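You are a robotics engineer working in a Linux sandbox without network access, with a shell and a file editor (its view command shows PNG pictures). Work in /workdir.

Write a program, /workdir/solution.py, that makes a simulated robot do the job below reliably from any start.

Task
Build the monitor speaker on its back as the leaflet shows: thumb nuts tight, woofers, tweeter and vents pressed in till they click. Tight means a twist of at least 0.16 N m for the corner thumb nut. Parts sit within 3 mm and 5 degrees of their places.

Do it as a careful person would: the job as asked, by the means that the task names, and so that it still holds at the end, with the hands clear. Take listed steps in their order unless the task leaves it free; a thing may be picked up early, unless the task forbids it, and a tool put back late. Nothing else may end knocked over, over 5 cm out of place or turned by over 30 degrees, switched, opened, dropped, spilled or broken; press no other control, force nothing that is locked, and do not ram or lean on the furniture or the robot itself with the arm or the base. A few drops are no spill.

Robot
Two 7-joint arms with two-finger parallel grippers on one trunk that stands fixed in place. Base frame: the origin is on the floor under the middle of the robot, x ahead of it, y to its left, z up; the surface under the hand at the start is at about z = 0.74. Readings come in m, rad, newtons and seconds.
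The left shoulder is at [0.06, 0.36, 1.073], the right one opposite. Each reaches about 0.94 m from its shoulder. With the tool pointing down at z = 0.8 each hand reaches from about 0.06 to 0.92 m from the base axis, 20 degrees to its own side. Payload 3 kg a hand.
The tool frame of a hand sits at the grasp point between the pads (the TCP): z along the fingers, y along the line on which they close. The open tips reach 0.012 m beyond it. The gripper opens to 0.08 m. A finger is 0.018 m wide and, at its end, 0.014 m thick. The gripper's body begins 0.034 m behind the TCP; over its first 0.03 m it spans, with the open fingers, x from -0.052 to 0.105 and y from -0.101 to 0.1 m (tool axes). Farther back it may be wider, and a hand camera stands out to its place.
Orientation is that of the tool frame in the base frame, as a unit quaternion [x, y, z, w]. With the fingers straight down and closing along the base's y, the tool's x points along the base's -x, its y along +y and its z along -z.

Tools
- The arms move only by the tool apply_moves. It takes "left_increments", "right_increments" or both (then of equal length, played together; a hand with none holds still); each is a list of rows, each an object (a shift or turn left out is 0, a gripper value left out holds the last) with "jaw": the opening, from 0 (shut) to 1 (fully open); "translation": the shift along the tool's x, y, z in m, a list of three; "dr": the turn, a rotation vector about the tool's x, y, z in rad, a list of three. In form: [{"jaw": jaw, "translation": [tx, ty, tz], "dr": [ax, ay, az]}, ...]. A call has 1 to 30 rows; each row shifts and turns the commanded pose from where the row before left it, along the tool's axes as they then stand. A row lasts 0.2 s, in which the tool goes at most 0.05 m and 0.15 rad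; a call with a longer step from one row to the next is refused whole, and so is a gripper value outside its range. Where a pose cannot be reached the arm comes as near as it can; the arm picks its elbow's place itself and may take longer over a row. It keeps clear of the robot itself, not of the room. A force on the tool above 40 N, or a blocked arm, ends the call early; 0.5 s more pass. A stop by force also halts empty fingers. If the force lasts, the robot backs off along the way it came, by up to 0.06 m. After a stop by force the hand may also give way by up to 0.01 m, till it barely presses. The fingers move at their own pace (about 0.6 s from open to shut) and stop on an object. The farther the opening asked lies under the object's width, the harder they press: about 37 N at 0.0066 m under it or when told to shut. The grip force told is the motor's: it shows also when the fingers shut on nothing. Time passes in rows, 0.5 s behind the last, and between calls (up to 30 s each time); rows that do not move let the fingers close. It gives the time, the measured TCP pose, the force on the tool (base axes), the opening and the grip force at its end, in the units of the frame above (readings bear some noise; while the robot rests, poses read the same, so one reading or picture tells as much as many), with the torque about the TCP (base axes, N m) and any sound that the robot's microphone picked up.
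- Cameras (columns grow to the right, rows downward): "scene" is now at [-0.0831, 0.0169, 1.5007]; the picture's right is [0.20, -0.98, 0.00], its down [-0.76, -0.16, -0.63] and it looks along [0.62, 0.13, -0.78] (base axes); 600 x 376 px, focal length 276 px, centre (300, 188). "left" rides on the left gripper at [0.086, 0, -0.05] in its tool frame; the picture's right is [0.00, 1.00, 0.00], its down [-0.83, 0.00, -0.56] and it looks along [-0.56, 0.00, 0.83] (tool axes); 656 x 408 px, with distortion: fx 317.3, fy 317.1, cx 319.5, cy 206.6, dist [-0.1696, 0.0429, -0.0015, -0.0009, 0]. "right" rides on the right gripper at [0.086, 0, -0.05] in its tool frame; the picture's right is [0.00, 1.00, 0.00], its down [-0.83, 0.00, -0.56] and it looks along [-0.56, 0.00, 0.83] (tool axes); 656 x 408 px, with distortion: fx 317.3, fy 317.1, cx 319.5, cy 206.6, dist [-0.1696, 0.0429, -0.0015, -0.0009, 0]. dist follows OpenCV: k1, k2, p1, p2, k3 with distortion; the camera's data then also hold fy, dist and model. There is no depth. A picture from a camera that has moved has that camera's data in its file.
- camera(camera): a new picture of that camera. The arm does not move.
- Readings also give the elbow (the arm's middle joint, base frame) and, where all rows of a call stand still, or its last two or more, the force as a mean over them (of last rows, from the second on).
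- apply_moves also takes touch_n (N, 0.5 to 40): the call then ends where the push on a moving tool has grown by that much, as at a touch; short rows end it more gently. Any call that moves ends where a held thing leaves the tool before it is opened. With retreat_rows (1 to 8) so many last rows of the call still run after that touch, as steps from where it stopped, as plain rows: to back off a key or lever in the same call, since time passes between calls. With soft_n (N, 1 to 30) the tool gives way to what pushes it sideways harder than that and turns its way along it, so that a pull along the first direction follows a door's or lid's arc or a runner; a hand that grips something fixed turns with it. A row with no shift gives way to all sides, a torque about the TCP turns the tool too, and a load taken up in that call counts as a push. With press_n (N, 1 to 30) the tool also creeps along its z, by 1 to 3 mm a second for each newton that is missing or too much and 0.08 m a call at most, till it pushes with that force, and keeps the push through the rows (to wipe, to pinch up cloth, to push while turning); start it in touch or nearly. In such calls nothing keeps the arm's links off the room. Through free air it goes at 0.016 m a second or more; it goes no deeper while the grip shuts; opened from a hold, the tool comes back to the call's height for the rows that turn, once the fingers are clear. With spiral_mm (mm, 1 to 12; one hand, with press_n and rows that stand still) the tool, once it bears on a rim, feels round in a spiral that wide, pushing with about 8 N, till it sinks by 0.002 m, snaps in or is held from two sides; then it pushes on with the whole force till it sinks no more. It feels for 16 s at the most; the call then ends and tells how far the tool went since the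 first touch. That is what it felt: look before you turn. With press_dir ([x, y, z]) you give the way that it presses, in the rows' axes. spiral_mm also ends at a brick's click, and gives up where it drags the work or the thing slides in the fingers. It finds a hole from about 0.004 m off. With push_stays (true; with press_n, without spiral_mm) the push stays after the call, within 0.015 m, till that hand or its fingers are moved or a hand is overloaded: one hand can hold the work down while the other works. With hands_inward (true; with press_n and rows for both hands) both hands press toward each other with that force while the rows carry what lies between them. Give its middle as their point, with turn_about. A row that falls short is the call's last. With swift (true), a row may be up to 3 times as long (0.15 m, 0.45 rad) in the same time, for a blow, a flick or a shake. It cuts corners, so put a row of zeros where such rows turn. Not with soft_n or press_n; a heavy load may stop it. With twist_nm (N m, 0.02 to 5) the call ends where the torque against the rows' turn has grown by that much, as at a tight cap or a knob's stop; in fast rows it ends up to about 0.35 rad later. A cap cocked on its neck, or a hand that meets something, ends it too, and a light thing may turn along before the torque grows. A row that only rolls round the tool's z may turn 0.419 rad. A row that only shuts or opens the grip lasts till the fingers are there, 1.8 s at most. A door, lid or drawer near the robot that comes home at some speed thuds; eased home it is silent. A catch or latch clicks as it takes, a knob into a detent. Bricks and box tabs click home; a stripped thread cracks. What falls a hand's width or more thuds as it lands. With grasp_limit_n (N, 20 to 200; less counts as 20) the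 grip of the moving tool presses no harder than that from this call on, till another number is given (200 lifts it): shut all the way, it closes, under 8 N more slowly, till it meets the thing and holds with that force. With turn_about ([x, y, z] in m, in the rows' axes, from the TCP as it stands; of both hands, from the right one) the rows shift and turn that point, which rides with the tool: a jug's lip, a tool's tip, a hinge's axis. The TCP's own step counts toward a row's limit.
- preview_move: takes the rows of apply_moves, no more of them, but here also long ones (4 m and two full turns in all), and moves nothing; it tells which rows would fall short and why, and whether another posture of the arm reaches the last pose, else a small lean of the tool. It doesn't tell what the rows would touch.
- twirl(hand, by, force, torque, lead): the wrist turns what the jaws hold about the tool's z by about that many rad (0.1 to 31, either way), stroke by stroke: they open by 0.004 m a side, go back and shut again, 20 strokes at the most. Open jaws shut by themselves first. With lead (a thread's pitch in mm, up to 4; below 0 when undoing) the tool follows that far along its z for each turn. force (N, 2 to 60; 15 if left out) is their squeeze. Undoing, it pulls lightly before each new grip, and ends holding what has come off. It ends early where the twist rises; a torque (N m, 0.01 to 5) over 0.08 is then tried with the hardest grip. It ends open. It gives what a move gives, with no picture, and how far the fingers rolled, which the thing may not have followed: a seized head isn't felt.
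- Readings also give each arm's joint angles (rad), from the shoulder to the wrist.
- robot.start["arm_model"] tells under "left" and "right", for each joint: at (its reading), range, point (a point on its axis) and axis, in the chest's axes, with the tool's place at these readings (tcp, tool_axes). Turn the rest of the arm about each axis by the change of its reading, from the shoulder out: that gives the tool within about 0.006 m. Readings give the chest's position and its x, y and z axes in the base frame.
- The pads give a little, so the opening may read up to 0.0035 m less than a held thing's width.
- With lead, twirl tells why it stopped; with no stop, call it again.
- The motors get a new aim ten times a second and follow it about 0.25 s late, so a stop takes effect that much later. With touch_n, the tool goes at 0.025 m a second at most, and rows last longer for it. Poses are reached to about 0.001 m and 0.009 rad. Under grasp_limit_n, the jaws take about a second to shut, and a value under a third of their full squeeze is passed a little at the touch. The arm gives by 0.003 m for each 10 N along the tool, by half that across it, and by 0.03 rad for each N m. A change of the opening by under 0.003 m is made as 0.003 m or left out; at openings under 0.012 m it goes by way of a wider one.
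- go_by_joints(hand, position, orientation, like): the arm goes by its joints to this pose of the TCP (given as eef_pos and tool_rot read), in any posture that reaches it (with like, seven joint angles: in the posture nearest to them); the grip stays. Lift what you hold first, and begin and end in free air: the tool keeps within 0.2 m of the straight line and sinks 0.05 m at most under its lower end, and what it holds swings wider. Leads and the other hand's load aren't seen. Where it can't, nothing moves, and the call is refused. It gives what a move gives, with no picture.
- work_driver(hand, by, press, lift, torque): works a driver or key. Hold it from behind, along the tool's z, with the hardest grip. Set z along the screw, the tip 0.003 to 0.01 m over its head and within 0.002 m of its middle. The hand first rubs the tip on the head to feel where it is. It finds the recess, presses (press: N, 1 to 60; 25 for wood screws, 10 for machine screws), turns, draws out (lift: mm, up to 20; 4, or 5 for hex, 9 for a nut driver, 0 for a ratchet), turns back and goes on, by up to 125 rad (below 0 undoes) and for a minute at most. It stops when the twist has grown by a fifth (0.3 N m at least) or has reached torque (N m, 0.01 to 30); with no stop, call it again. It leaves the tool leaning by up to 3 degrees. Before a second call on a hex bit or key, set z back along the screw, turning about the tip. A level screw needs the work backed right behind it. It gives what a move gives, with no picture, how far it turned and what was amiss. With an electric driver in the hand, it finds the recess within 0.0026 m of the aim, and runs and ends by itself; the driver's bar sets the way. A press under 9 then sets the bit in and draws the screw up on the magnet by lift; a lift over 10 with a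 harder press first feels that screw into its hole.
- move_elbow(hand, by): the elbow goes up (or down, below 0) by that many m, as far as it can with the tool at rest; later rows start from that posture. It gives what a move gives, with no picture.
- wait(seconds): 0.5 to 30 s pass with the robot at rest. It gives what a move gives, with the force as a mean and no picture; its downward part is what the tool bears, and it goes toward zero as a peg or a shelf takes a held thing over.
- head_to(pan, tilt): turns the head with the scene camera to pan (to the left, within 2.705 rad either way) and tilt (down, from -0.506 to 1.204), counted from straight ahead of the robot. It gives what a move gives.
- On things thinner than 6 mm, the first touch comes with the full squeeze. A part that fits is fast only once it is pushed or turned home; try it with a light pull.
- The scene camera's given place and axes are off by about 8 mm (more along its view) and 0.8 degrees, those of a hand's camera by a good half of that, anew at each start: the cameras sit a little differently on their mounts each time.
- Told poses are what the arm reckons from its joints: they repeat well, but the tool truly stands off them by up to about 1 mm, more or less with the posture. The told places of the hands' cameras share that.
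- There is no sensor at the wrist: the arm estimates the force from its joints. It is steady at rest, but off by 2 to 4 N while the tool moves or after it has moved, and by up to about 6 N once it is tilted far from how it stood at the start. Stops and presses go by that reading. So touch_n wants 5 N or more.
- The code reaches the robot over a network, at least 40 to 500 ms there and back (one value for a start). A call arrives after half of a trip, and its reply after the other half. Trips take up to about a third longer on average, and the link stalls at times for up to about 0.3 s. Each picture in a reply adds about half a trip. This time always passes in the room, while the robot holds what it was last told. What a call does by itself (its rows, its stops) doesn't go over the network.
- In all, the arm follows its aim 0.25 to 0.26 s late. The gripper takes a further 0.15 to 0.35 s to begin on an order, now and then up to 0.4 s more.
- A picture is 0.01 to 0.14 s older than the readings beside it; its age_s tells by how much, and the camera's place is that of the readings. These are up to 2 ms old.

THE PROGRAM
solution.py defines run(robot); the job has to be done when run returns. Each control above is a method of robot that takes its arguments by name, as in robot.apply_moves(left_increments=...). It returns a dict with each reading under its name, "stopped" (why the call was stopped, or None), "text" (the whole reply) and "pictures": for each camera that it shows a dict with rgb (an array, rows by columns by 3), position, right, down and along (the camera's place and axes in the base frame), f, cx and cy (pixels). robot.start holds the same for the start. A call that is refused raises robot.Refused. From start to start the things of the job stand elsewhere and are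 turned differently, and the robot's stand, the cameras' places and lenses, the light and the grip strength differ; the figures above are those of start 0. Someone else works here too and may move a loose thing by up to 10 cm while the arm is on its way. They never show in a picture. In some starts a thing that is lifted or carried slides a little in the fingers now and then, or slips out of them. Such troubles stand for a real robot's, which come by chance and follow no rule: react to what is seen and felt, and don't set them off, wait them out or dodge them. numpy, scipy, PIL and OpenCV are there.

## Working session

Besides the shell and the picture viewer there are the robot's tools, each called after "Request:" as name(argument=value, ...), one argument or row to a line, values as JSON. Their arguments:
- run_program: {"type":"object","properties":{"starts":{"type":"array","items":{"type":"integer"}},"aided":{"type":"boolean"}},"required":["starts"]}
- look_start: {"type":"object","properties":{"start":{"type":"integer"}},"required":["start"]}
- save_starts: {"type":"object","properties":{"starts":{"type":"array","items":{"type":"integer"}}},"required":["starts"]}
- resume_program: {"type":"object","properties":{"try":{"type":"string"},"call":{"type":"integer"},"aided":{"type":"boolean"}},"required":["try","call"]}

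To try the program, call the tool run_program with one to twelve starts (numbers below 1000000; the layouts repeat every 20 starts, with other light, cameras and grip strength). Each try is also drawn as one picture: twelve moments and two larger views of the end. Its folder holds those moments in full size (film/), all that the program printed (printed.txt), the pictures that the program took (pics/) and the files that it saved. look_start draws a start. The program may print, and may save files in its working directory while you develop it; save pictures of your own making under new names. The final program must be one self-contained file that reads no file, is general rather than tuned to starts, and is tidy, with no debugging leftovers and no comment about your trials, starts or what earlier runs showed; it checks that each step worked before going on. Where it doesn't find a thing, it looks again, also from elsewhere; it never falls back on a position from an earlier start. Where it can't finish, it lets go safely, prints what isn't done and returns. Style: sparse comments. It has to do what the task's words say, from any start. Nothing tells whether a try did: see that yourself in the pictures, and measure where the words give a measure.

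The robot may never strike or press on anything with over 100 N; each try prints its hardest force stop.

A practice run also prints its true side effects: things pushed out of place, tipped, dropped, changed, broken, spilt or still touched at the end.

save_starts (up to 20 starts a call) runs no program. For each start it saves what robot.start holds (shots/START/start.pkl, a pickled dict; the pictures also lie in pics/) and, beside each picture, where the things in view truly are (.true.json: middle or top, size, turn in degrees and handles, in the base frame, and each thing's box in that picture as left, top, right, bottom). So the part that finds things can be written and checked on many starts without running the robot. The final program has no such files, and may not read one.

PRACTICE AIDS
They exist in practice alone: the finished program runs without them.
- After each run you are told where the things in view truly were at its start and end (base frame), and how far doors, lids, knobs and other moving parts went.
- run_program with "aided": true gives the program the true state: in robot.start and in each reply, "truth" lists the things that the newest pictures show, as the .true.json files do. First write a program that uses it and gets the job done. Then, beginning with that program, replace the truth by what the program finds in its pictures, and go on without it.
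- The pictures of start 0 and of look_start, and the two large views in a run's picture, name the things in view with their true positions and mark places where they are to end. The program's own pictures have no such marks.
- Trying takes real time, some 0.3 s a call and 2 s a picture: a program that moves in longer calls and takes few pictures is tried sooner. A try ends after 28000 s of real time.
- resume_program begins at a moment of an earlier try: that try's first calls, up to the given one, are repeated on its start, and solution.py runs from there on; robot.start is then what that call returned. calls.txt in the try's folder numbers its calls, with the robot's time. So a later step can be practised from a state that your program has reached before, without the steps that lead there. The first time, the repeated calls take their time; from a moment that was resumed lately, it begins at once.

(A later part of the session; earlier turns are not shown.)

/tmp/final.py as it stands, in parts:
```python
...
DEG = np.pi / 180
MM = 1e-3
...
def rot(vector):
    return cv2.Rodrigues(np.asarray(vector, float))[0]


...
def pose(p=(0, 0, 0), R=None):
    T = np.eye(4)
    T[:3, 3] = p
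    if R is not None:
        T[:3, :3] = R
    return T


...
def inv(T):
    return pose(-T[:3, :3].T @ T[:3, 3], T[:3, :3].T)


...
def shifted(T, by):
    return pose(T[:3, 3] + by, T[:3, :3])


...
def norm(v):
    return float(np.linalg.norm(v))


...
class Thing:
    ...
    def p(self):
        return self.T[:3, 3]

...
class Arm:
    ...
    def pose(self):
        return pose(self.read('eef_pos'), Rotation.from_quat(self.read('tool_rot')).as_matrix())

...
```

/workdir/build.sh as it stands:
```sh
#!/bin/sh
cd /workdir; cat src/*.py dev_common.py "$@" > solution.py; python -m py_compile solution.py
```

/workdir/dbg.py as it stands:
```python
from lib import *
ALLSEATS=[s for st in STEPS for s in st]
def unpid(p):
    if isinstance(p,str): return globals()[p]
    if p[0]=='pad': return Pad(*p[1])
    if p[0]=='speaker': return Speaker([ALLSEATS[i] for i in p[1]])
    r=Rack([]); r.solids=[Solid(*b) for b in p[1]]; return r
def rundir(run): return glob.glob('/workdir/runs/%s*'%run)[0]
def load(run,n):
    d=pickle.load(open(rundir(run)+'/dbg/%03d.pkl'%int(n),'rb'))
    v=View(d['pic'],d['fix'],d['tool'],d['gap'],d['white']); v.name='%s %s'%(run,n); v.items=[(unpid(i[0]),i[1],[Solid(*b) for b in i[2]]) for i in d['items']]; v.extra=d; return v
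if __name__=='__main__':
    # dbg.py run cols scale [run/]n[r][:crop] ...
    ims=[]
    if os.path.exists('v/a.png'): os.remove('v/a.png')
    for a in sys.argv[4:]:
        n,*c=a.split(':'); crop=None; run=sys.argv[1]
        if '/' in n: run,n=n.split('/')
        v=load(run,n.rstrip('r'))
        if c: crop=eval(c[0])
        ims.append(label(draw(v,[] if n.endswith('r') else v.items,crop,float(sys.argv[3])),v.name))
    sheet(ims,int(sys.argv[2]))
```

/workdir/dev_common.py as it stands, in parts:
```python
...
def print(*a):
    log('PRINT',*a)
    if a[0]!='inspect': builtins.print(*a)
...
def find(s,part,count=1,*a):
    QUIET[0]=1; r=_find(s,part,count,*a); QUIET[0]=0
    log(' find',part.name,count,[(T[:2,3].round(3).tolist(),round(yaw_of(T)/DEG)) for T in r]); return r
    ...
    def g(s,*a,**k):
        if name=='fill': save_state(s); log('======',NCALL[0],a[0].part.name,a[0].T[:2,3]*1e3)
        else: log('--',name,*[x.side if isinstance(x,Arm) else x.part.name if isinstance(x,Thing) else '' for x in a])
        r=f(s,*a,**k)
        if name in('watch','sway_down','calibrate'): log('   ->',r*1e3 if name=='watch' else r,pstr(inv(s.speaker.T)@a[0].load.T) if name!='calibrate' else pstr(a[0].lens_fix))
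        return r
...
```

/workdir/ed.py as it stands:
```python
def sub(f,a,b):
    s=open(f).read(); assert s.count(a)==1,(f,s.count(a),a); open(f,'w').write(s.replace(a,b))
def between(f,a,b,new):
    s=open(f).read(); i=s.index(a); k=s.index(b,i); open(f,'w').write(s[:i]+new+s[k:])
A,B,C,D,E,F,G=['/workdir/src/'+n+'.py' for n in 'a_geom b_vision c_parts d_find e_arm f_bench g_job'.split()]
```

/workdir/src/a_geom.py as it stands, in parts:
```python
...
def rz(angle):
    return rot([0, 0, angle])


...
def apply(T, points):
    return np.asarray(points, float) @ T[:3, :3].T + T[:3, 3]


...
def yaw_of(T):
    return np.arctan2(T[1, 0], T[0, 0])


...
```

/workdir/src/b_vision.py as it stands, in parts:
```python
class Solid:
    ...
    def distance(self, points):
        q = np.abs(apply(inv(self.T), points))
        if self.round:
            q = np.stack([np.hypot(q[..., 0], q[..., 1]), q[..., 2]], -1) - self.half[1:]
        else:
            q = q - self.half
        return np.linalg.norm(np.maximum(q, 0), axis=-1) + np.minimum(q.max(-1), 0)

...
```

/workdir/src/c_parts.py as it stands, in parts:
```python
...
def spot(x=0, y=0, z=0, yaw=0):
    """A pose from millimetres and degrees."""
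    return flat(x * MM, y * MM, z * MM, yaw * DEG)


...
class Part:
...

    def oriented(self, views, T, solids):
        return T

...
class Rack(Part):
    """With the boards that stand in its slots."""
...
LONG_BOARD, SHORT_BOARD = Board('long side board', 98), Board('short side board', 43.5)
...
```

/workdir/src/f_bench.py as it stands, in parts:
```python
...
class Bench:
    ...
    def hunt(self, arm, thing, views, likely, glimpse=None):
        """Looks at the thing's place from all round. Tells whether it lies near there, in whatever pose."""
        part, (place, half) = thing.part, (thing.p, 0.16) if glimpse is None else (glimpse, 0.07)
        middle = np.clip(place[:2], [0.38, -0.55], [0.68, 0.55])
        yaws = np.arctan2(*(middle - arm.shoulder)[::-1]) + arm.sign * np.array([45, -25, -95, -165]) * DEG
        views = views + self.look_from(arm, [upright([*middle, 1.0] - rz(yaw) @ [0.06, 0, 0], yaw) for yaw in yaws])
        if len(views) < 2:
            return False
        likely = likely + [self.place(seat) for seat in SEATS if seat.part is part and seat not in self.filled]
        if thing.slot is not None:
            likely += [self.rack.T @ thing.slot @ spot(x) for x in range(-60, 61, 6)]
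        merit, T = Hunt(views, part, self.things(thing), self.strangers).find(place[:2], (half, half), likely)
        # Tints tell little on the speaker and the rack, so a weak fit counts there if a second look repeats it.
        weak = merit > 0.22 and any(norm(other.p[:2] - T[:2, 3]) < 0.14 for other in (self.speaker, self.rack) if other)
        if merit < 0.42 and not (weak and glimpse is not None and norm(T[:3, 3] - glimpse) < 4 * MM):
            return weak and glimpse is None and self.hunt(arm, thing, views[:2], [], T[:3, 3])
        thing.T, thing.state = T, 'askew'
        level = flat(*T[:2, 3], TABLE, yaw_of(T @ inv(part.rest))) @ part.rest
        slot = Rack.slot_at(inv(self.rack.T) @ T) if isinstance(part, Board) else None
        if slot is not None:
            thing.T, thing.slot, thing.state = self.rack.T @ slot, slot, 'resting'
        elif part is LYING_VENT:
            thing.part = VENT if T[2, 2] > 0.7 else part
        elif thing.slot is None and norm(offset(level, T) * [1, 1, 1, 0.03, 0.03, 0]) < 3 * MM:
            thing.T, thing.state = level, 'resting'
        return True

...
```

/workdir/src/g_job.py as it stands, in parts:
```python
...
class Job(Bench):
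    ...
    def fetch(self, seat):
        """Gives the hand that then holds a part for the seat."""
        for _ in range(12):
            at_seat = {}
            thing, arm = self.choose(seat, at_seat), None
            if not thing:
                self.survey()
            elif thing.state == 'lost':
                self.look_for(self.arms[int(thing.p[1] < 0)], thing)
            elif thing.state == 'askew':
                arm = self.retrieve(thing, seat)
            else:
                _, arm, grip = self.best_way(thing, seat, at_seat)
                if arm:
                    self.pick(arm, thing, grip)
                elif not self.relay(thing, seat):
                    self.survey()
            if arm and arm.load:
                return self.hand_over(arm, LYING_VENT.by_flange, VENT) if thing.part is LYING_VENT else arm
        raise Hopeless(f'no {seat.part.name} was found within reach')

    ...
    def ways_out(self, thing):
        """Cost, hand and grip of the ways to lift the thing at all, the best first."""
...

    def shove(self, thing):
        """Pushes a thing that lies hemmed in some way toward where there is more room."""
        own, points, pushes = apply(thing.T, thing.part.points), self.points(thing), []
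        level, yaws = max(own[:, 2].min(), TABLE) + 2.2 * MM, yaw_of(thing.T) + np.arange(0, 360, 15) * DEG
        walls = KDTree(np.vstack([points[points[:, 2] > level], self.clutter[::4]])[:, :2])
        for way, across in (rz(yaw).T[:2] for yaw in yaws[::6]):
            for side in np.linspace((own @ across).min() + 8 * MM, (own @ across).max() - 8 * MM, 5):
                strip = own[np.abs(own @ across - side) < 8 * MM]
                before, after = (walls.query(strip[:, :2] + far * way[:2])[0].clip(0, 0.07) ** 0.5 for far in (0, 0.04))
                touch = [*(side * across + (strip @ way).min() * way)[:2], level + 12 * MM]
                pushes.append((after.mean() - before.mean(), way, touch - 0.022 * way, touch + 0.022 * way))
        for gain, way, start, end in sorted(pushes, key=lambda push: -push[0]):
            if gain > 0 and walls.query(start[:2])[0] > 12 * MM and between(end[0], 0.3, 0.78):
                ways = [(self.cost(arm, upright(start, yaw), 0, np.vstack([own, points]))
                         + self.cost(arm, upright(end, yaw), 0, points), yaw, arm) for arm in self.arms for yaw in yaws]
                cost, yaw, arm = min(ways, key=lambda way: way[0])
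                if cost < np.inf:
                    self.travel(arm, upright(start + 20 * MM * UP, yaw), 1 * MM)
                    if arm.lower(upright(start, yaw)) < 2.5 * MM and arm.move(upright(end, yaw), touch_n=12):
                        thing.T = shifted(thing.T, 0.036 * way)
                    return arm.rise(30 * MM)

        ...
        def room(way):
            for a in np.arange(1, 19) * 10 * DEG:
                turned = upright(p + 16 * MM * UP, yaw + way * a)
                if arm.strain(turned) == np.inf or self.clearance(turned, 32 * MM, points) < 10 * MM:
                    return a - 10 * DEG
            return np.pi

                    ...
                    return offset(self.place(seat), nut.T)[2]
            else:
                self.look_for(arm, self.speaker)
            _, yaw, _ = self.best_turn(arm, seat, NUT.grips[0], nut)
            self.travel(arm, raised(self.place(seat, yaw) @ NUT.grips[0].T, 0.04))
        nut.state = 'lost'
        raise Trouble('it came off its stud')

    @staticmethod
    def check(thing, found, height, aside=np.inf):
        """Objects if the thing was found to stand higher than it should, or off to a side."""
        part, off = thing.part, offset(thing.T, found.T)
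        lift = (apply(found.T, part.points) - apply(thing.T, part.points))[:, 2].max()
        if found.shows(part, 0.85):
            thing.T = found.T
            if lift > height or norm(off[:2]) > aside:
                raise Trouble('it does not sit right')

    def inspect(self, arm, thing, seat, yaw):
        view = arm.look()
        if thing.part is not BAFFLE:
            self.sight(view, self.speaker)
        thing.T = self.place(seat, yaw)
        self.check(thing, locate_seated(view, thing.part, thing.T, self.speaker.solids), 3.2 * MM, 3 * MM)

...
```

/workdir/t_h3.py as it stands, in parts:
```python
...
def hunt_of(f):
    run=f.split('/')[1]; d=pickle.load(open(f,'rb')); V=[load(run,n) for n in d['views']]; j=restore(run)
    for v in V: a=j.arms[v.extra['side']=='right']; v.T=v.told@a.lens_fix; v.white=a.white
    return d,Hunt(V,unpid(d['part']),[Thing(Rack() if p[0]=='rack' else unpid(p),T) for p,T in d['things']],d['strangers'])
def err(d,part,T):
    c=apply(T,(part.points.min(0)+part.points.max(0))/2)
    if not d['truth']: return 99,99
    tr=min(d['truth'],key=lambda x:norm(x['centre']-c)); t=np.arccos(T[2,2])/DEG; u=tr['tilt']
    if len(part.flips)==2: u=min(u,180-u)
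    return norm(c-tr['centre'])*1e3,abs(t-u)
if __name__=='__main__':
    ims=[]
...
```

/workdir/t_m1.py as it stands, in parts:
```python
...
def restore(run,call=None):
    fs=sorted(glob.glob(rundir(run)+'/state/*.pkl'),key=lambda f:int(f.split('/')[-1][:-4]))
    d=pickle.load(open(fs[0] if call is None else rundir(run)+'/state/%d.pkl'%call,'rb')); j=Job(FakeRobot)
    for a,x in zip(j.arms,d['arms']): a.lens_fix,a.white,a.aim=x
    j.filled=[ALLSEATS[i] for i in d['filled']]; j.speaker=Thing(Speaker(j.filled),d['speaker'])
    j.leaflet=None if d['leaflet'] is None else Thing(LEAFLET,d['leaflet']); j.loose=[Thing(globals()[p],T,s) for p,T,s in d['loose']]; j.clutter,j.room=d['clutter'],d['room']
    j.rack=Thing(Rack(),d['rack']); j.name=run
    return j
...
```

```bash
cd /workdir && ls runs/052_start221/hunts; python - <<'E'
from ed import *
sub(C,'''    def oriented(self, views, T, solids):
        def support(T):''','''    @staticmethod
    def falls(slot):
        """Where a board from that slot is apt to come to rest: in the slot again, or flat on the rails."""
        toppled = pose([slot[0, 3], 35 * MM, 28.5 * MM], rot([90 * DEG, 0, 0]))
        return ([slot @ spot(x) for x in range(-60, 61, 6)]
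                + [spot(x, y) @ toppled for x in (-8, 8) for y in range(-60, 61, 6)])

    def oriented(self, views, T, solids):
        def support(T):''')
sub(F,'''[self.rack.T @ thing.slot @ spot(x) for x in range(-60, 61, 6)]''','''[self.rack.T @ T for T in Rack.falls(thing.slot)]''')
sub(G,"for _ in range(12):\n            at_seat","for _ in range(18):\n            at_seat")
E
./build.sh; cat > t_h6.py <<'E'
from t_h3 import *
import time
from multiprocessing import Pool
def one(f):
    d,h=hunt_of(f); t=time.time(); np.random.seed(0)
    R=[T for p,T in d['things'] if p[0]=='rack'][0]
    m,T=h.find(d['middle'],d['half'],[R@T for T in Rack.falls(Rack.slots[1])]); e=err(d,h.part,T)
    return f,len(h.views),round(m,2),e,round(time.time()-t),(inv(R)@T@spot(z=35))[:3,3].round(4)
if __name__=='__main__':
    fs=sorted(glob.glob('runs/052_start221/hunts/*.pkl'),key=lambda f:int(f.split('/')[-1][:-4]))[:6]
    with Pool(2) as P:
        for r in P.map(one,fs): print(r)
E
python t_h6.py
```

```text
131.pkl
152.pkl
165.pkl
183.pkl
196.pkl
214.pkl
230.pkl
238.pkl
250.pkl
262.pkl
270.pkl
284.pkl
301.pkl
312.pkl
('runs/052_start221/hunts/131.pkl', 6, np.float64(0.55), (99, 99), 27, array([-0.  , -0.01,  0.03]))
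('runs/052_start221/hunts/152.pkl', 8, np.float64(0.47), (99, 99), 35, array([-0.  , -0.01,  0.03]))
('runs/052_start221/hunts/165.pkl', 6, np.float64(0.54), (99, 99), 28, array([-0.  , -0.01,  0.03]))
('runs/052_start221/hunts/183.pkl', 8, np.float64(0.41), (99, 99), 34, array([-0.  , -0.01,  0.03]))
('runs/052_start221/hunts/196.pkl', 6, np.float64(0.53), (99, 99), 27, array([-0.  , -0.01,  0.03]))
('runs/052_start221/hunts/214.pkl', 8, np.float64(0.44), (99, 99), 30, array([-0.  , -0.01,  0.03]))
```

```bash
cd /workdir && echo "DROP.update(seats=[],last=3); RESUME=('052_start221',238)" > dev_r.py && ./build.sh dev_drop.py dev_r.py && grep -n "RESUME" -B2 -A22 dev_common.py | head -90; sed -n '/^23[0-9] /p' runs/052_start221/calls.txt | cut -c1-150
```

```text
78-    print('inspect',part.name,(off/np.repeat([MM,DEG],3)).round(1),round(lift/MM,1),round(found.share,2),found.count); return _check(thing,found,*a)
79-Job.check=staticmethod(check)
80:RESUME=None
81-_begin=Job.begin
82-def begin(j):
83-    JOB[0]=j
84:    if not RESUME: return _begin(j)
85:    n=max(k for k in [int(f[:-4]) for f in os.listdir('/workdir/runs/%s/state'%RESUME[0])] if k<=RESUME[1])
86:    d=pickle.load(open('/workdir/runs/%s/state/%d.pkl'%(RESUME[0],n),'rb')); NCALL[0]=RESUME[1]
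87-    for a,x in zip(j.arms,d['arms']): a.lens_fix,a.white,a.aim=x
88-    j.filled=[ALLSEATS[i] for i in d['filled']]; j.speaker=Thing(Speaker(j.filled),d['speaker']); j.rack=Thing(Rack([]),d['rack'])
89-    j.leaflet=None if d['leaflet'] is None else Thing(LEAFLET,d['leaflet']); j.loose=[Thing(globals()[p],T,s) for p,T,s in d['loose']]; j.clutter,j.room=d['clutter'],d['room']; j.strangers=j.clutter
90:    if n!=RESUME[1]:
91:        h=pickle.load(open('/workdir/runs/%s/hunts/%d.pkl'%RESUME,'rb')); name=globals()[h['part']].name
92-        t=max((t for t in j.loose if t.part.name==name),key=lambda t:min(norm(t.p-T[:3,3]) for p,T in h['things']))
93-        t.T,t.state,t.part=h['T'],'askew',globals()[h['part']]; j.speaker.T=h['things'][0][1]
94-        for a in j.arms: a.aim=a.pose
95-    f=Job.fill; Job.fill=lambda s,seat: None if seat in s.filled else f(s,seat)
96-Job.begin=begin
97-_build=Job.build
98-def build(j):
99-    try: _build(j)
100-    except Trouble: raise
101-    except Exception: log(traceback.format_exc()); builtins.print(traceback.format_exc()[-600:]); raise
102-Job.build=build
103-_run=run
104-def run(robot):
105-    t=time.time()
106-    try: _run(robot)
107-    except Exception: log(traceback.format_exc()); builtins.print(traceback.format_exc()[-600:])
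108-    log('real %.0f'%(time.time()-t))
230 491.7 s camera
231 510.2 s apply_moves
232 510.2 s camera
233 512.6 s apply_moves
234 512.7 s camera
235 515.2 s apply_moves
236 515.2 s camera
237 517.6 s apply_moves
238 517.7 s camera
239 536.1 s apply_moves
```

Request:
resume_program(
  try="052_start221",
  call=238,
)

```text
start 221: the program ran to its end; ended at 956 s after 139 calls; force stops 0; side effects: none; picture: runs/053_start221/film.png
truly, at the start (base frame, m): speaker frame middle [0.623, 0.115, 0.792], turned -92.0 degrees; crossover board middle [0.49, -0.041, 0.75], turned -168.0 degrees; damping pad middle [0.409, 0.465, 0.755], turned -172.0 degrees; damping pad middle [0.414, 0.367, 0.755], turned -94.0 degrees; long side board middle [0.568, 0.387, 0.783], turned -66.0 degrees; long side board middle [0.609, 0.406, 0.783], turned -66.0 degrees; short side board middle [0.503, 0.423, 0.783], turned -66.0 degrees; short side board middle [0.55, 0.316, 0.783], turned -66.0 degrees; front baffle middle [0.457, 0.13, 0.758], turned -90.0 degrees; corner thumb nut middle [0.412, -0.183, 0.747], turned -137.0 degrees; corner thumb nut middle [0.45, -0.295, 0.747], turned -77.0 degrees; corner thumb nut middle [0.384, -0.118, 0.747], turned -84.0 degrees; corner thumb nut middle [0.452, -0.114, 0.747], turned 20.0 degrees; tweeter middle [0.736, -0.181, 0.752], turned 55.0 degrees; bass vent middle [0.663, -0.229, 0.751], turned -112.0 degrees; bass vent middle [0.567, -0.237, 0.751], turned -135.0 degrees
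truly, at the end (base frame, m): speaker frame middle [0.623, 0.115, 0.792], turned -92.0 degrees; crossover board middle [0.623, 0.116, 0.764], turned 88.0 degrees; damping pad middle [0.625, 0.178, 0.769], turned 88.0 degrees; damping pad middle [0.622, 0.054, 0.769], turned -91.0 degrees; long side board middle [0.59, 0.319, 0.769], turned -66.0 degrees; long side board middle [0.609, 0.405, 0.783], turned -66.0 degrees; short side board middle [0.501, 0.421, 0.783], turned -66.0 degrees; short side board middle [0.548, 0.315, 0.783], turned -66.0 degrees; front baffle middle [0.457, 0.13, 0.758], turned -90.0 degrees; corner thumb nut middle [0.412, -0.183, 0.747], turned -137.0 degrees; corner thumb nut middle [0.45, -0.295, 0.747], turned -77.0 degrees; corner thumb nut middle [0.384, -0.118, 0.747], turned -84.0 degrees; corner thumb nut middle [0.452, -0.114, 0.747], turned 20.0 degrees; tweeter middle [0.736, -0.181, 0.752], turned 55.0 degrees; bass vent middle [0.663, -0.229, 0.751], turned -112.0 degrees; bass vent middle [0.567, -0.237, 0.751], turned -135.0 degrees
GIVEN UP long side board
```

```bash
cd /workdir && cut -c1-170 runs/053_start221/log.txt | head -90
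```

```text
====== 238 long side board [  0. -49.]
-- retrieve long side board 
-- relay long side board 
  #239 529s l x23  [524.7 499.9 929. ] 23.9 [1. 0. 2.] g0.0 28N m-0.18 J0.0,0.0 
  #240 534s l x3 touch=12 [524.8 499.8 798.3] 23.5 [-0. -0. -0.] g0.0 28N m-0.27 J0.0,-0.0 
  #241 536s l x5 touch=7 [524.7 499.7 778.4] 23.5 [-1.  0.  1.] g0.0 29N m-0.23 J0.0,-0.0 
  #242 538s l x1 touch=12 [543.  459.  778.3] 23.5 [-0. -0. -0.] g0.0 28N m-0.51 J0.0,-0.0 
  #243 539s l x3  [542.5 458.7 808.2] 23.5 [1. 0. 0.] g0.0 28N m-0.19 J0.0,-0.0 
-- look_for left long side board
  #244 541s l x3  [542.9 459.7 928.8] 23.5 [1. 1. 0.] g0.0 28N m-0.36 J0.0,0.0 
  #245 542s l x5  [ 576.9  305.8 1000.2] -0.2 [-0.  1. -1.] g79.9 0N m-0.32 J0.2,0.0 
  #247 543s l x3  [577.4 425.9 999.5] -0.2 [ 0. -0. -1.] g79.9 0N m-0.24 J0.1,-0.0 
-- hunt left long side board  
  #249 546s l x8  [ 565.7  323.2 1000. ] 45.6 [-0.  1.  0.] g79.9 0N m-0.32 J0.1,0.0 
  #251 548s l x9  [552.9 390.9 999.3] -24.8 [ 0. -1. -1.] g79.9 0N m-0.37 J0.0,0.0 
  #253 550s l x9  [ 612.4  425.6 1000.1] -94.8 [ 0. -0.  0.] g79.9 0N m-0.29 J0.0,0.0 
  #255 553s l x9  [665.8 381.4 999.6] -164.7 [ 0. -1.  0.] g79.9 0N m-0.36 J0.1,-0.0 
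PRINT hunt #256 long side board 6 merit 0.57 [575. 351. 768.] tilt 89 None
-- retrieve long side board 
-- relay long side board 
  #257 586s l x24  [527.4 460.6 929.9] 23.9 [-0. -0. -0.] g0.0 24N m-0.16 J-0.1,0.0 
  #258 592s l x3 touch=12 [527.  460.7 798.4] 23.7 [-1. -0.  1.] g0.0 24N m-0.26 J-0.0,0.1 
  #259 593s l x5 touch=7 [527.2 460.5 778.1] 23.7 [-1.  1. -0.] g0.0 25N m-0.12 J-0.0,0.1 
  #260 595s l x1 touch=12 [545.  420.2 778.6] 23.7 [ 0.  1. -0.] g0.0 24N m-0.05 J-0.0,0.1 
  #261 597s l x3  [545.  420.7 808.7] 23.7 [ 1.  0. -1.] g0.0 24N m-0.26 J-0.0,0.1 
-- look_for left long side board
  #262 598s l x3  [545.1 420.5 929.4] 23.5 [0. 0. 0.] g0.0 24N m-0.24 J-0.1,0.0 
  #263 599s l x5  [ 527.2  243.7 1000.5] 0.0 [2. 1. 0.] g79.7 0N m-0.17 J0.1,0.1 
  #265 601s l x3  [ 528.   362.8 1000. ] -0.0 [ 1.  0. -1.] g79.7 0N m-0.28 J-0.0,0.0 
-- hunt left long side board  
  #267 603s l x7  [ 511.3  265.3 1000.9] 38.6 [-1.  0. -1.] g79.7 0N m-0.34 J0.1,0.0 
  #269 606s l x9  [ 506.7  335.  1000.5] -31.3 [ 0. -1. -1.] g79.7 0N m-0.13 J-0.1,-0.0 
  #271 609s l x9  [ 570.2  362.3 1000.1] -101.8 [ 1. -0. -0.] g79.7 0N m-0.31 J-0.2,-0.0 
  #273 612s l x9  [ 617.1  312.4 1000.5] -171.6 [0. 0. 0.] g79.7 0N m-0.36 J-0.1,0.0 
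PRINT hunt #274 long side board 6 merit 0.55 [590. 318. 769.] tilt 89 None
-- retrieve long side board 
-- relay long side board 
-- look_for left long side board
  #275 642s l x24  [ 528.5  244.  1000.3] 0.2 [ 1.  0. -2.] g79.7 0N m-0.21 J-0.1,0.1 
  #277 644s l x3  [ 528.9  364.1 1000.5] -0.2 [ 1.  0. -1.] g79.7 0N m-0.29 J-0.2,0.0 
-- hunt left long side board  
  #279 646s l x7  [ 512.1  266.8 1000.8] 38.5 [ 0. -0.  0.] g79.7 0N m-0.31 J-0.0,-0.0 
  #281 648s l x9  [ 506.9  335.  1000.6] -31.9 [ 0.  0. -1.] g79.7 0N m-0.14 J-0.3,-0.1 
  #283 650s l x9  [ 570.5  362.7 1000.5] -101.9 [ 0. -1.  0.] g79.7 0N m-0.44 J-0.4,-0.0 
  #285 653s l x9  [ 617.8  312.7 1000.6] -171.5 [-1.  1. -1.] g79.7 0N m-0.18 J-0.3,0.0 
PRINT hunt #286 long side board 6 merit 0.51 [591. 319. 770.] tilt 89 None
-- retrieve long side board 
-- relay long side board 
-- look_for left long side board
  #287 683s l x24  [ 528.   244.2 1000.8] 0.0 [ 0.  2. -0.] g79.7 0N m-0.15 J-0.3,0.1 
  #289 684s l x3  [ 528.3  364.5 1000.8] -0.3 [ 1.  0. -1.] g79.7 0N m-0.35 J-0.4,-0.0 
-- hunt left long side board  
  #291 687s l x7  [ 511.8  267.  1001.1] 38.5 [ 1.  0. -1.] g79.7 0N m-0.11 J-0.3,-0.1 
  #293 689s l x9  [ 507.4  335.8 1000.7] -31.8 [ 0.  0. -0.] g79.7 0N m-0.21 J-0.5,-0.1 
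  #294 690s l move_elbow by=0.3 [ 507.4  335.9 1000.7] -31.6 [ 0.  0. -0.] g79.7 0N m-0.22 J-0.5,-0.1 
  #296 692s l x9  [ 570.5  362.7 1000.3] -101.8 [-0. -1. -1.] g79.7 0N m-0.35 J-0.6,-0.0 
  #297 693s l move_elbow by=0.3 [ 570.5  362.7 1000.2] -101.8 [-0. -1. -0.] g79.7 0N m-0.31 J-0.6,-0.0 
  #299 696s l x9  [ 617.9  313.5 1001.3] -171.7 [ 0.  0. -1.] g79.7 0N m-0.12 J-0.6,0.1 
  #300 697s l move_elbow by=0.3 [ 618.   312.8 1001.1] -171.5 [ 0. -1. -1.] g79.7 0N m-0.25 J-0.6,0.1 
PRINT hunt #301 long side board 6 merit 0.55 [590. 318. 769.] tilt 90 None
-- retrieve long side board 
-- relay long side board 
-- look_for left long side board
  #302 727s l x24  [ 527.5  243.5 1000.5] 0.1 [ 1.  0. -2.] g79.7 0N m-0.31 J-0.6,0.1 
  #303 728s l move_elbow by=0.3 [ 528.2  243.7 1001. ] -0.1 [ 2.  0. -1.] g79.7 0N m-0.28 J-0.6,0.1 
  #305 729s l x3  [ 528.2  364.  1001.1] -0.1 [ 0.  0. -0.] g79.7 0N m-0.37 J-0.7,-0.0 
  #306 730s l move_elbow by=0.3 [ 528.4  363.6 1001. ] -0.1 [-0.  0. -0.] g79.7 0N m-0.34 J-0.7,-0.0 
-- hunt left long side board  
  #308 732s l x7  [ 511.4  265.8 1001.5] 38.4 [-0. -1. -0.] g79.7 0N m-0.26 J-0.5,-0.1 
  #310 735s l x9  [ 506.6  334.8 1001.1] -31.9 [ 0. -0. -2.] g79.7 0N m-0.17 J-0.7,-0.2 
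  #311 736s l move_elbow by=0.3 [ 506.4  334.5 1000.8] -31.6 [ 0. -1. -1.] g79.7 0N m-0.22 J-0.1,-0.0 
  #313 739s l x9  [ 570.6  362.1 1001.2] -101.8 [-1. -0.  0.] g79.7 0N m-0.29 J-0.2,-0.0 
  #315 741s l x9  [ 617.2  312.1 1000.9] -172.0 [-0. -1. -1.] g79.7 0N m-0.30 J-0.1,0.0 
PRINT hunt #316 long side board 6 merit 0.55 [591. 319. 769.] tilt 89 None
-- retrieve long side board 
-- relay long side board 
-- look_for left long side board
  #317 773s l x24  [ 527.8  243.8 1000.7] -0.3 [ 1.  0. -2.] g79.7 0N m-0.29 J-0.1,0.1 
  #319 774s l x3  [ 528.3  364.4 1000.8] -0.6 [ 1.  1. -1.] g79.7 0N m-0.22 J-0.2,0.0 
-- hunt left long side board  
  #321 776s l x7  [ 511.2  266.6 1001. ] 38.6 [ 1.  0. -1.] g79.7 0N m-0.01 J-0.1,-0.0 
  #323 779s l x9  [ 506.8  335.5 1000.9] -31.9 [-1.  1.  0.] g79.7 0N m-0.15 J-0.3,-0.1 
  #325 782s l x9  [ 570.5  362.4 1000.6] -102.0 [ 0. -0. -1.] g79.7 0N m-0.20 J-0.4,-0.0 
  #327 784s l x9  [ 617.1  311.9 1001.1] -171.7 [1. 0. 0.] g79.7 0N m-0.47 J-0.3,0.1 
PRINT hunt #328 long side board 6 merit 0.54 [591. 319. 769.] tilt 89 None
-- retrieve long side board 
-- relay long side board 
-- look_for left long side board
  #329 816s l x24  [ 527.2  243.4 1000.6] -0.3 [-0.  0. -1.] g79.7 0N m-0.07 J-0.3,0.1 
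  #331 817s l x3  [ 528.2  363.9 1001. ] -0.6 [ 1.  0. -0.] g79.7 0N m-0.23 J-0.4,-0.0 
```

View /workdir/runs/053_start221/film.png

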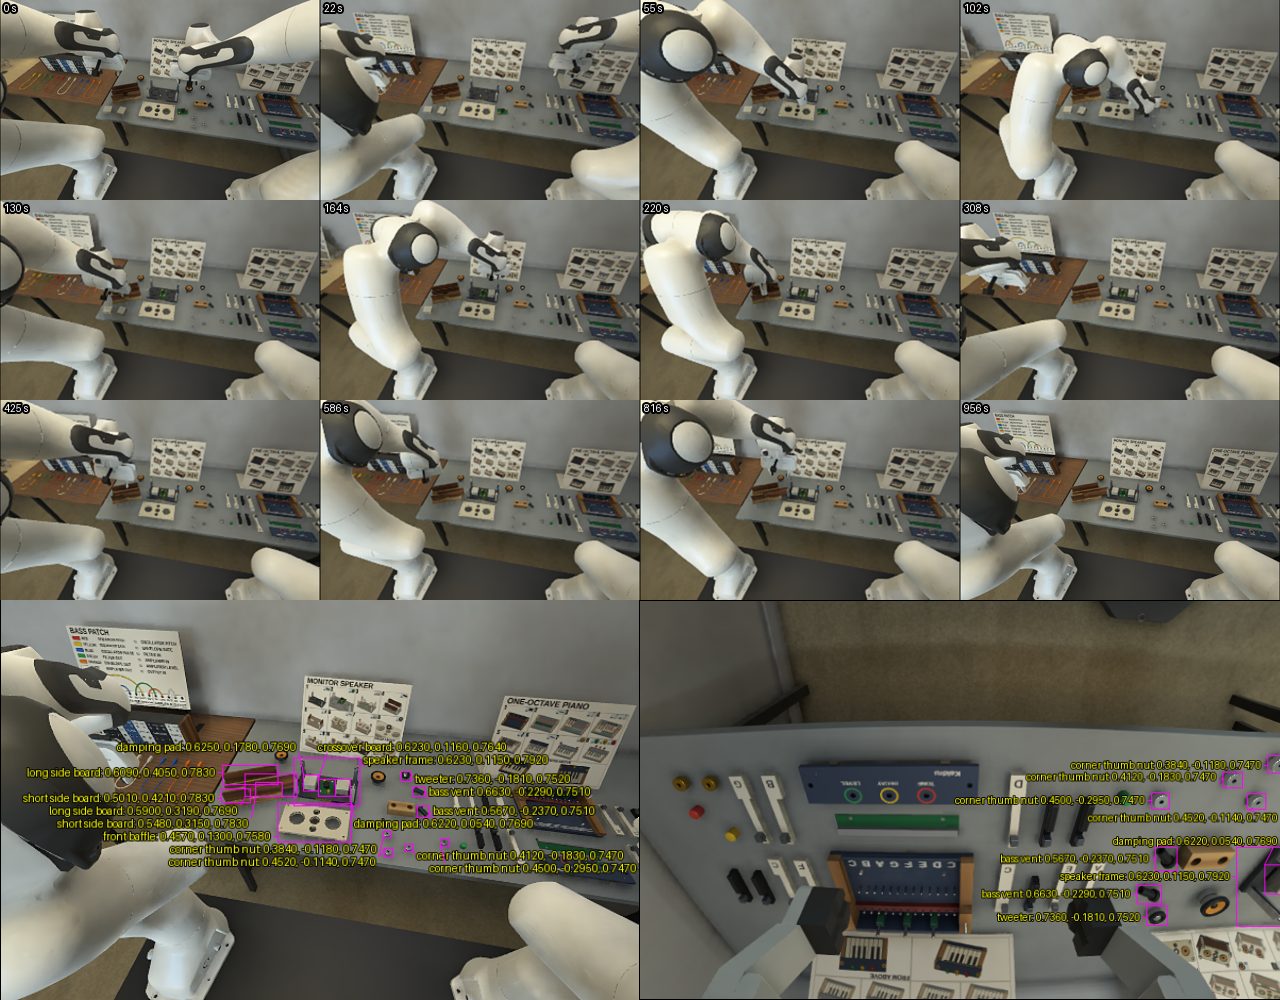

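```bash
cd /workdir && grep -n "def restore" -A22 t_m1.py; sed -n 39,56p src/f_bench.py; grep -n "def hand_distance" -B14 -A16 src/*.py | cut -d- -f3- | head -70; grep -n "def pinched" -A12 src/c_parts.py | head -30
```

```text
4:def restore(run,call=None):
5-    fs=sorted(glob.glob(rundir(run)+'/state/*.pkl'),key=lambda f:int(f.split('/')[-1][:-4]))
6-    d=pickle.load(open(fs[0] if call is None else rundir(run)+'/state/%d.pkl'%call,'rb')); j=Job(FakeRobot)
7-    for a,x in zip(j.arms,d['arms']): a.lens_fix,a.white,a.aim=x
8-    j.filled=[ALLSEATS[i] for i in d['filled']]; j.speaker=Thing(Speaker(j.filled),d['speaker'])
9-    j.leaflet=None if d['leaflet'] is None else Thing(LEAFLET,d['leaflet']); j.loose=[Thing(globals()[p],T,s) for p,T,s in d['loose']]; j.clutter,j.room=d['clutter'],d['room']
10-    j.rack=Thing(Rack(),d['rack']); j.name=run
11-    return j
12-def views_of(j,run,ns):
13-    V=[]
14-    for n in ns:
15-        v=load(run,n); a=j.arms[v.extra['side']=='right']; v.T=v.told@a.lens_fix; v.white=a.white; V.append((a,v))
16-    return V
17-if __name__=='__main__':
18-    run='024_start118'; j=restore(run); V=views_of(j,run,range(1,9))
19-    P=Plan([v for a,v in V],j.solids(*[t for t in j.loose if t.part in(LYING_VENT,NUT)]))
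20-    for s,T in P.matches(LYING_VENT,6):
21-        f=P.confirm(LYING_VENT,T); print(round(s,2),T[:2,3],f.share,f.count)
22-    seen,t=P.tints(12); im=np.dstack([t['black'],t['black'],seen*1.0])[100:300,280:480]
23-    cv2.imwrite('v/a.png',cv2.resize((im*255).astype(np.uint8),None,fx=3,fy=3,interpolation=0))
    def racked(self):
        return [t for t in self.loose if t.slot is not None and t.state == 'resting'
                and all(t is not arm.load for arm in self.arms) and norm(offset(self.rack.T @ t.slot, t.T)) < 0.01]

    # ---- moving

    def clearance(self, T, gap, points):
        """The least distance from the hand at T to those of the points that are not below its fingertips."""
        bottom = hand_bottom(T, gap)
        return hand_distance(T, gap, points[points[:, 2] > bottom - 0.5 * MM]) if bottom >= TABLE + 1 * MM else 0.0

    def cost(self, arm, T, gap, points):
        strain = arm.strain(T)
        clear = self.clearance(T, gap, points) if strain < np.inf else 0
        if clear < 2.5 * MM:
            return np.inf
        return strain + 5 * ramp(clear, 25 * MM, 0) ** 2 + 4 * ramp(self.clearance(T, gap, self.clutter), 8 * MM, 0)

             box(28, 70, -6, 6, -100, -60), drum(50, -270, -105)]


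@lru_cache(64)
def hand_boxes(gap):
    hand = HAND_BODY + fingers(gap)
    return np.array([solid.T[:3, 3] for solid in hand]), np.array([solid.half for solid in hand])


def hand_bottom(T, gap):
    middles, halves = hand_boxes(gap)
    return (apply(T, middles)[:, 2] - halves @ np.abs(T[2, :3])).min()


src/b_vision.py:77:def hand_distance(T, gap, points):
    """From the hand at T to the nearest of the points, if that is near at all."""
    middles, halves = hand_boxes(gap)
    points = apply(inv(T), points)
    points = points[(np.abs(points) < [0.15, 0.15, 0.3]).all(1)]
    outside = np.maximum(np.abs(points[:, None] - middles) - halves, 0)
    return np.sqrt((outside ** 2).sum(-1).min(initial=0.045 ** 2))


# ---------------------------------------------------------------- pictures

class View:
    """A picture with its camera's corrected pose and the solids that block its sight."""

    def __init__(self, picture, lens_fix=None, tool=None, gap=None, white=None):
        u, _, vt = np.linalg.svd(np.array([picture['right'], picture['down'], picture['along']]).T)
        self.told = pose(picture['position'], u @ vt)
92:    def pinched(self, T, grip):
93-        """Whether the pads of a tool at T, in the part's frame, shut on its whole width."""
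94-        x, y, z = apply(inv(T), self.points).T
95-        y = y[(np.abs(x) < 9 * MM) & (np.abs(y) < grip.opening / 2) & between(z, -9 * MM, 9.5 * MM)]
96-        return len(y) > 0 and np.ptp(y) > 0.92 * grip.width - 4 * MM
97-
98-    def laid(self, grip):
99-        """How a hand with that grip can set the part on the level z = 0: so that it rights itself, or on its side."""
100-        for tip in (0, 10, -10, 20, -20, 30, -30, 90, -90, 103, -103):
101-            T = nudge(self.rest @ grip.T, [0, 0, 0, 0, tip * DEG, 0]) @ inv(grip.T)
102-            T = raised(T, -apply(T, self.points)[:, 2].min() if tip else 0)
103-            short = 1.5 * MM - hand_bottom(T @ grip.T, grip.opening)
104-            if short < (4 if abs(tip) < 90 else 16) * MM and tilt_of(T @ grip.T) < 52 * DEG:
--
316:    def pinched(self, T, grip):
317-        return T[2, 3] < 6 * MM and tilt_of(T) < 5 * DEG
318-
319-    def signs(self, x, y):
320-        out, r = beyond(x, y, 115, 60), np.hypot(np.abs(x) - 62, y)
321-        return [((out < 0) & (r > 30) & (np.abs(x) > 20), 'cream', True), (r < 25, 'cream', False),
322-                (between(out, 2, 12), 'cream', False)]
323-
324-    def edges(self, eye):
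325-        return np.vstack([box_edges(self.solids[0], eye, LIGHT, spacing=8), ring(17.05, 0, DARK)]
326-                         + [ring(3.55, 0, DARK, 104 * a, 49 * b, 12) for a, b in CORNERS]
327-                         + [ring(27.05, 0, DARK, x=62 * s, n=48) for s in (-1, 1)]
328-                         + [ring(11.57, 0, DARK, y=36 * s, n=24) for s in (-1, 1)])
```

```bash
cd /workdir && cat > t_s1.py <<'E'
from t_m1 import *
import time
run='052_start221'
n=max(k for k in [int(f[:-4]) for f in os.listdir('runs/%s/state'%run)] if k<=238)
j=restore(run,n); h=pickle.load(open('runs/%s/hunts/238.pkl'%run,'rb'))
L=[t for t in j.loose if t.part is LONG_BOARD]
t=max(L,key=lambda t:min(norm(t.p-T[:3,3]) for p,T in h['things'])); t.T,t.state=h['T'],'askew'; T0=t.T.copy(); R=j.rack.T
if __name__=='__main__':
  for gone in (0,1):
    if gone: j.loose=[x for x in j.loose if x.part is not LONG_BOARD or x is t]
    for dx,dy in [(0,0),(-40,0),(-60,0),(-80,0),(-95,0),(40,0),(60,0),(80,0),(95,0)]+([(0,20),(0,40),(0,55),(-60,40)] if gone else []):
        t.T=shifted(T0,R[:3,:3]@[dx*MM,dy*MM,0]); t0=time.time(); w=j.ways_out(t)
        print(gone,dx,dy,len(w),[(round(c,1),a.sign,round(g.width*1e3)) for c,a,g in w[:3]],round(time.time()-t0,1))
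E
python t_s1.py
```

```text
0 0 0 0 [] 0.6
0 -40 0 0 [] 0.6
0 -60 0 38 [(np.float64(8.6), 1, 70), (np.float64(8.6), 1, 70), (np.float64(9.0), 1, 70)] 0.7
0 -80 0 50 [(np.float64(8.0), 1, 70), (np.float64(8.0), 1, 70), (np.float64(8.7), 1, 70)] 0.6
0 -95 0 89 [(np.float64(8.0), 1, 70), (np.float64(8.0), 1, 70), (np.float64(8.3), 1, 70)] 0.8
0 40 0 0 [] 0.5
0 60 0 0 [] 0.5
0 80 0 0 [] 0.5
0 95 0 0 [] 0.5
1 0 0 0 [] 0.5
1 -40 0 0 [] 0.5
1 -60 0 38 [(np.float64(8.6), 1, 70), (np.float64(8.6), 1, 70), (np.float64(9.0), 1, 70)] 0.6
1 -80 0 50 [(np.float64(8.0), 1, 70), (np.float64(8.0), 1, 70), (np.float64(8.7), 1, 70)] 0.7
1 -95 0 89 [(np.float64(8.0), 1, 70), (np.float64(8.0), 1, 70), (np.float64(8.3), 1, 70)] 0.8
1 40 0 0 [] 0.5
1 60 0 0 [] 0.4
1 80 0 0 [] 0.4
1 95 0 0 [] 0.5
1 0 20 0 [] 0.5
1 0 40 0 [] 0.5
1 0 55 0 [] 0.5
1 -60 40 38 [(np.float64(8.6), 1, 70), (np.float64(8.6), 1, 70), (np.float64(9.0), 1, 70)] 0.6
```

```bash
cd /workdir && python - <<'E'
from ed import *
sub(G,'''    def shove(self, thing):
        """Pushes a thing that lies hemmed in some way toward where there is more room."""''','''    def frees(self, thing, way):
        """Whether a hand could lift the thing once it had slid somewhat along that way."""
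        before, solids, free = thing.T, self.solids(thing), False
        for far in np.arange(1, 5) * 0.018:
            thing.T = shifted(before, far * way)
            points = apply(thing.T, thing.part.points)
            if free or any(solid.distance(points).min() < -2.5 * MM for solid in solids):
                break
            free = bool(self.ways_out(thing))
        thing.T = before
        return free

    def shove(self, thing):
        """Pushes a thing that lies hemmed in some way toward where there is more room."""''')
sub(G,'''yaws[::6]):
            for side in''','''yaws[::6]):
            frees = self.frees(thing, way)
            for side in''')
sub(G,"pushes.append((after.mean() - before.mean(), way,","pushes.append((frees + after.mean() - before.mean(), way,")
E
./build.sh; cat > t_s2.py <<'E'
from t_s1 import *
for k in range(4):
    way=rz(yaw_of(t.T)+k*90*DEG).T[0]; print(way, (R[:3,:3].T@way).round(2), j.frees(t,way))
E
python t_s2.py; grep -n "def distance" -A12 src/a_geom.py; sed -n 26,36p src/f_bench.py
```

```text
[-0.4   0.91  0.  ] [-1. -0.  0.] True
[-0.91 -0.4   0.  ] [ 0. -1.  0.] False
[ 0.4  -0.91  0.  ] [1. 0. 0.] False
[0.91 0.4  0.  ] [-0.  1.  0.] False
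    def things(self, *but):
        known = self.speaker, self.rack, self.leaflet, *self.loose
        return [thing for thing in known if thing and thing not in but and thing.state != 'lost']

    def solids(self, *but):
        return [solid for thing in self.things(*but) for solid in thing.body]

    def points(self, *but):
        return np.vstack([apply(thing.T, thing.part.points) for thing in self.things(*but)])

    def place(self, seat, yaw=0):
```

```bash
cd /workdir && ./build.sh dev_drop.py dev_r.py
```

```text
(no output)
```

Request:
resume_program(
  try="052_start221",
  call=238,
)

```text
start 221: the program ran to its end; ended at 713 s after 74 calls; force stops 0; side effects: mon short1 is still touched; picture: runs/054_start221/film.png
truly, at the start (base frame, m): speaker frame middle [0.623, 0.115, 0.792], turned -92.0 degrees; crossover board middle [0.49, -0.041, 0.75], turned -168.0 degrees; damping pad middle [0.409, 0.465, 0.755], turned -172.0 degrees; damping pad middle [0.414, 0.367, 0.755], turned -94.0 degrees; long side board middle [0.568, 0.387, 0.783], turned -66.0 degrees; long side board middle [0.609, 0.406, 0.783], turned -66.0 degrees; short side board middle [0.503, 0.423, 0.783], turned -66.0 degrees; short side board middle [0.55, 0.316, 0.783], turned -66.0 degrees; front baffle middle [0.457, 0.13, 0.758], turned -90.0 degrees; corner thumb nut middle [0.412, -0.183, 0.747], turned -137.0 degrees; corner thumb nut middle [0.45, -0.295, 0.747], turned -77.0 degrees; corner thumb nut middle [0.384, -0.118, 0.747], turned -84.0 degrees; corner thumb nut middle [0.452, -0.114, 0.747], turned 20.0 degrees; tweeter middle [0.736, -0.181, 0.752], turned 55.0 degrees; bass vent middle [0.663, -0.229, 0.751], turned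 -112.0 degrees; bass vent middle [0.567, -0.237, 0.751], turned -135.0 degrees
truly, at the end (base frame, m): speaker frame middle [0.623, 0.115, 0.792], turned -92.0 degrees; crossover board middle [0.623, 0.116, 0.764], turned 88.0 degrees; damping pad middle [0.625, 0.178, 0.769], turned 88.0 degrees; damping pad middle [0.622, 0.054, 0.769], turned -91.0 degrees; long side board middle [0.522, 0.401, 0.769], turned -58.0 degrees; long side board middle [0.58, 0.395, 0.783], turned -58.0 degrees; short side board middle [0.472, 0.398, 0.783], turned -58.0 degrees; short side board middle [0.304, -0.599, 1.007], turned 0.0 degrees; front baffle middle [0.457, 0.13, 0.758], turned -90.0 degrees; corner thumb nut middle [0.412, -0.183, 0.747], turned -137.0 degrees; corner thumb nut middle [0.45, -0.295, 0.747], turned -77.0 degrees; corner thumb nut middle [0.384, -0.118, 0.747], turned -84.0 degrees; corner thumb nut middle [0.452, -0.114, 0.747], turned 20.0 degrees; tweeter middle [0.736, -0.181, 0.752], turned 55.0 degrees; bass vent middle [0.663, -0.229, 0.751], turned -112.0 degrees; bass vent middle [0.567, -0.237, 0.751], turned -135.0 degrees
GIVEN UP long side board
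```

```bash
cd /workdir && grep -v "^  #" runs/054_start221/log.txt | cut -c1-170 | head -70
```

```text
====== 238 long side board [  0. -49.]
-- retrieve long side board 
-- relay long side board 
-- look_for left long side board
-- hunt left long side board  
PRINT hunt #256 long side board 6 merit 0.56 [546. 417. 768.] tilt 89 None
-- retrieve long side board 
-- relay long side board 
-- look_for left long side board
-- hunt left long side board  
PRINT hunt #275 long side board 6 merit 0.46 [507. 351. 782.] tilt 6 None
-- retrieve long side board 
-- pick left long side board 
-- hand_over left  
 held 13 long side board [-9.4  0.  -5.5] [ 1.5  9.6 -0.4] 0.70 n125
-- hand_over right  
 held 14 long side board [ 4.4 -0.5 -2. ] [-0.3  4.3  0.4] 0.46 n58
PRINT long side board: the fingers missed the long side board
PRINT long side board: there is no room to put the long side board down
PRINT long side board: there is no room to put the long side board down
PRINT long side board: there is no room to put the long side board down
PRINT long side board: there is no room to put the long side board down
PRINT long side board: there is no room to put the long side board down
PRINT long side board: there is no room to put the long side board down
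PRINT long side board: there is no room to put the long side board down
PRINT stopped: there is no room to put the long side board down
PRINT could not put down what was held: there is no room to put the long side board down
PRINT not done: a long side board is not fitted; a long side board is not fitted; a short side board is not fitted; a short side board is not fitted; a front baffle is no
real 208
```

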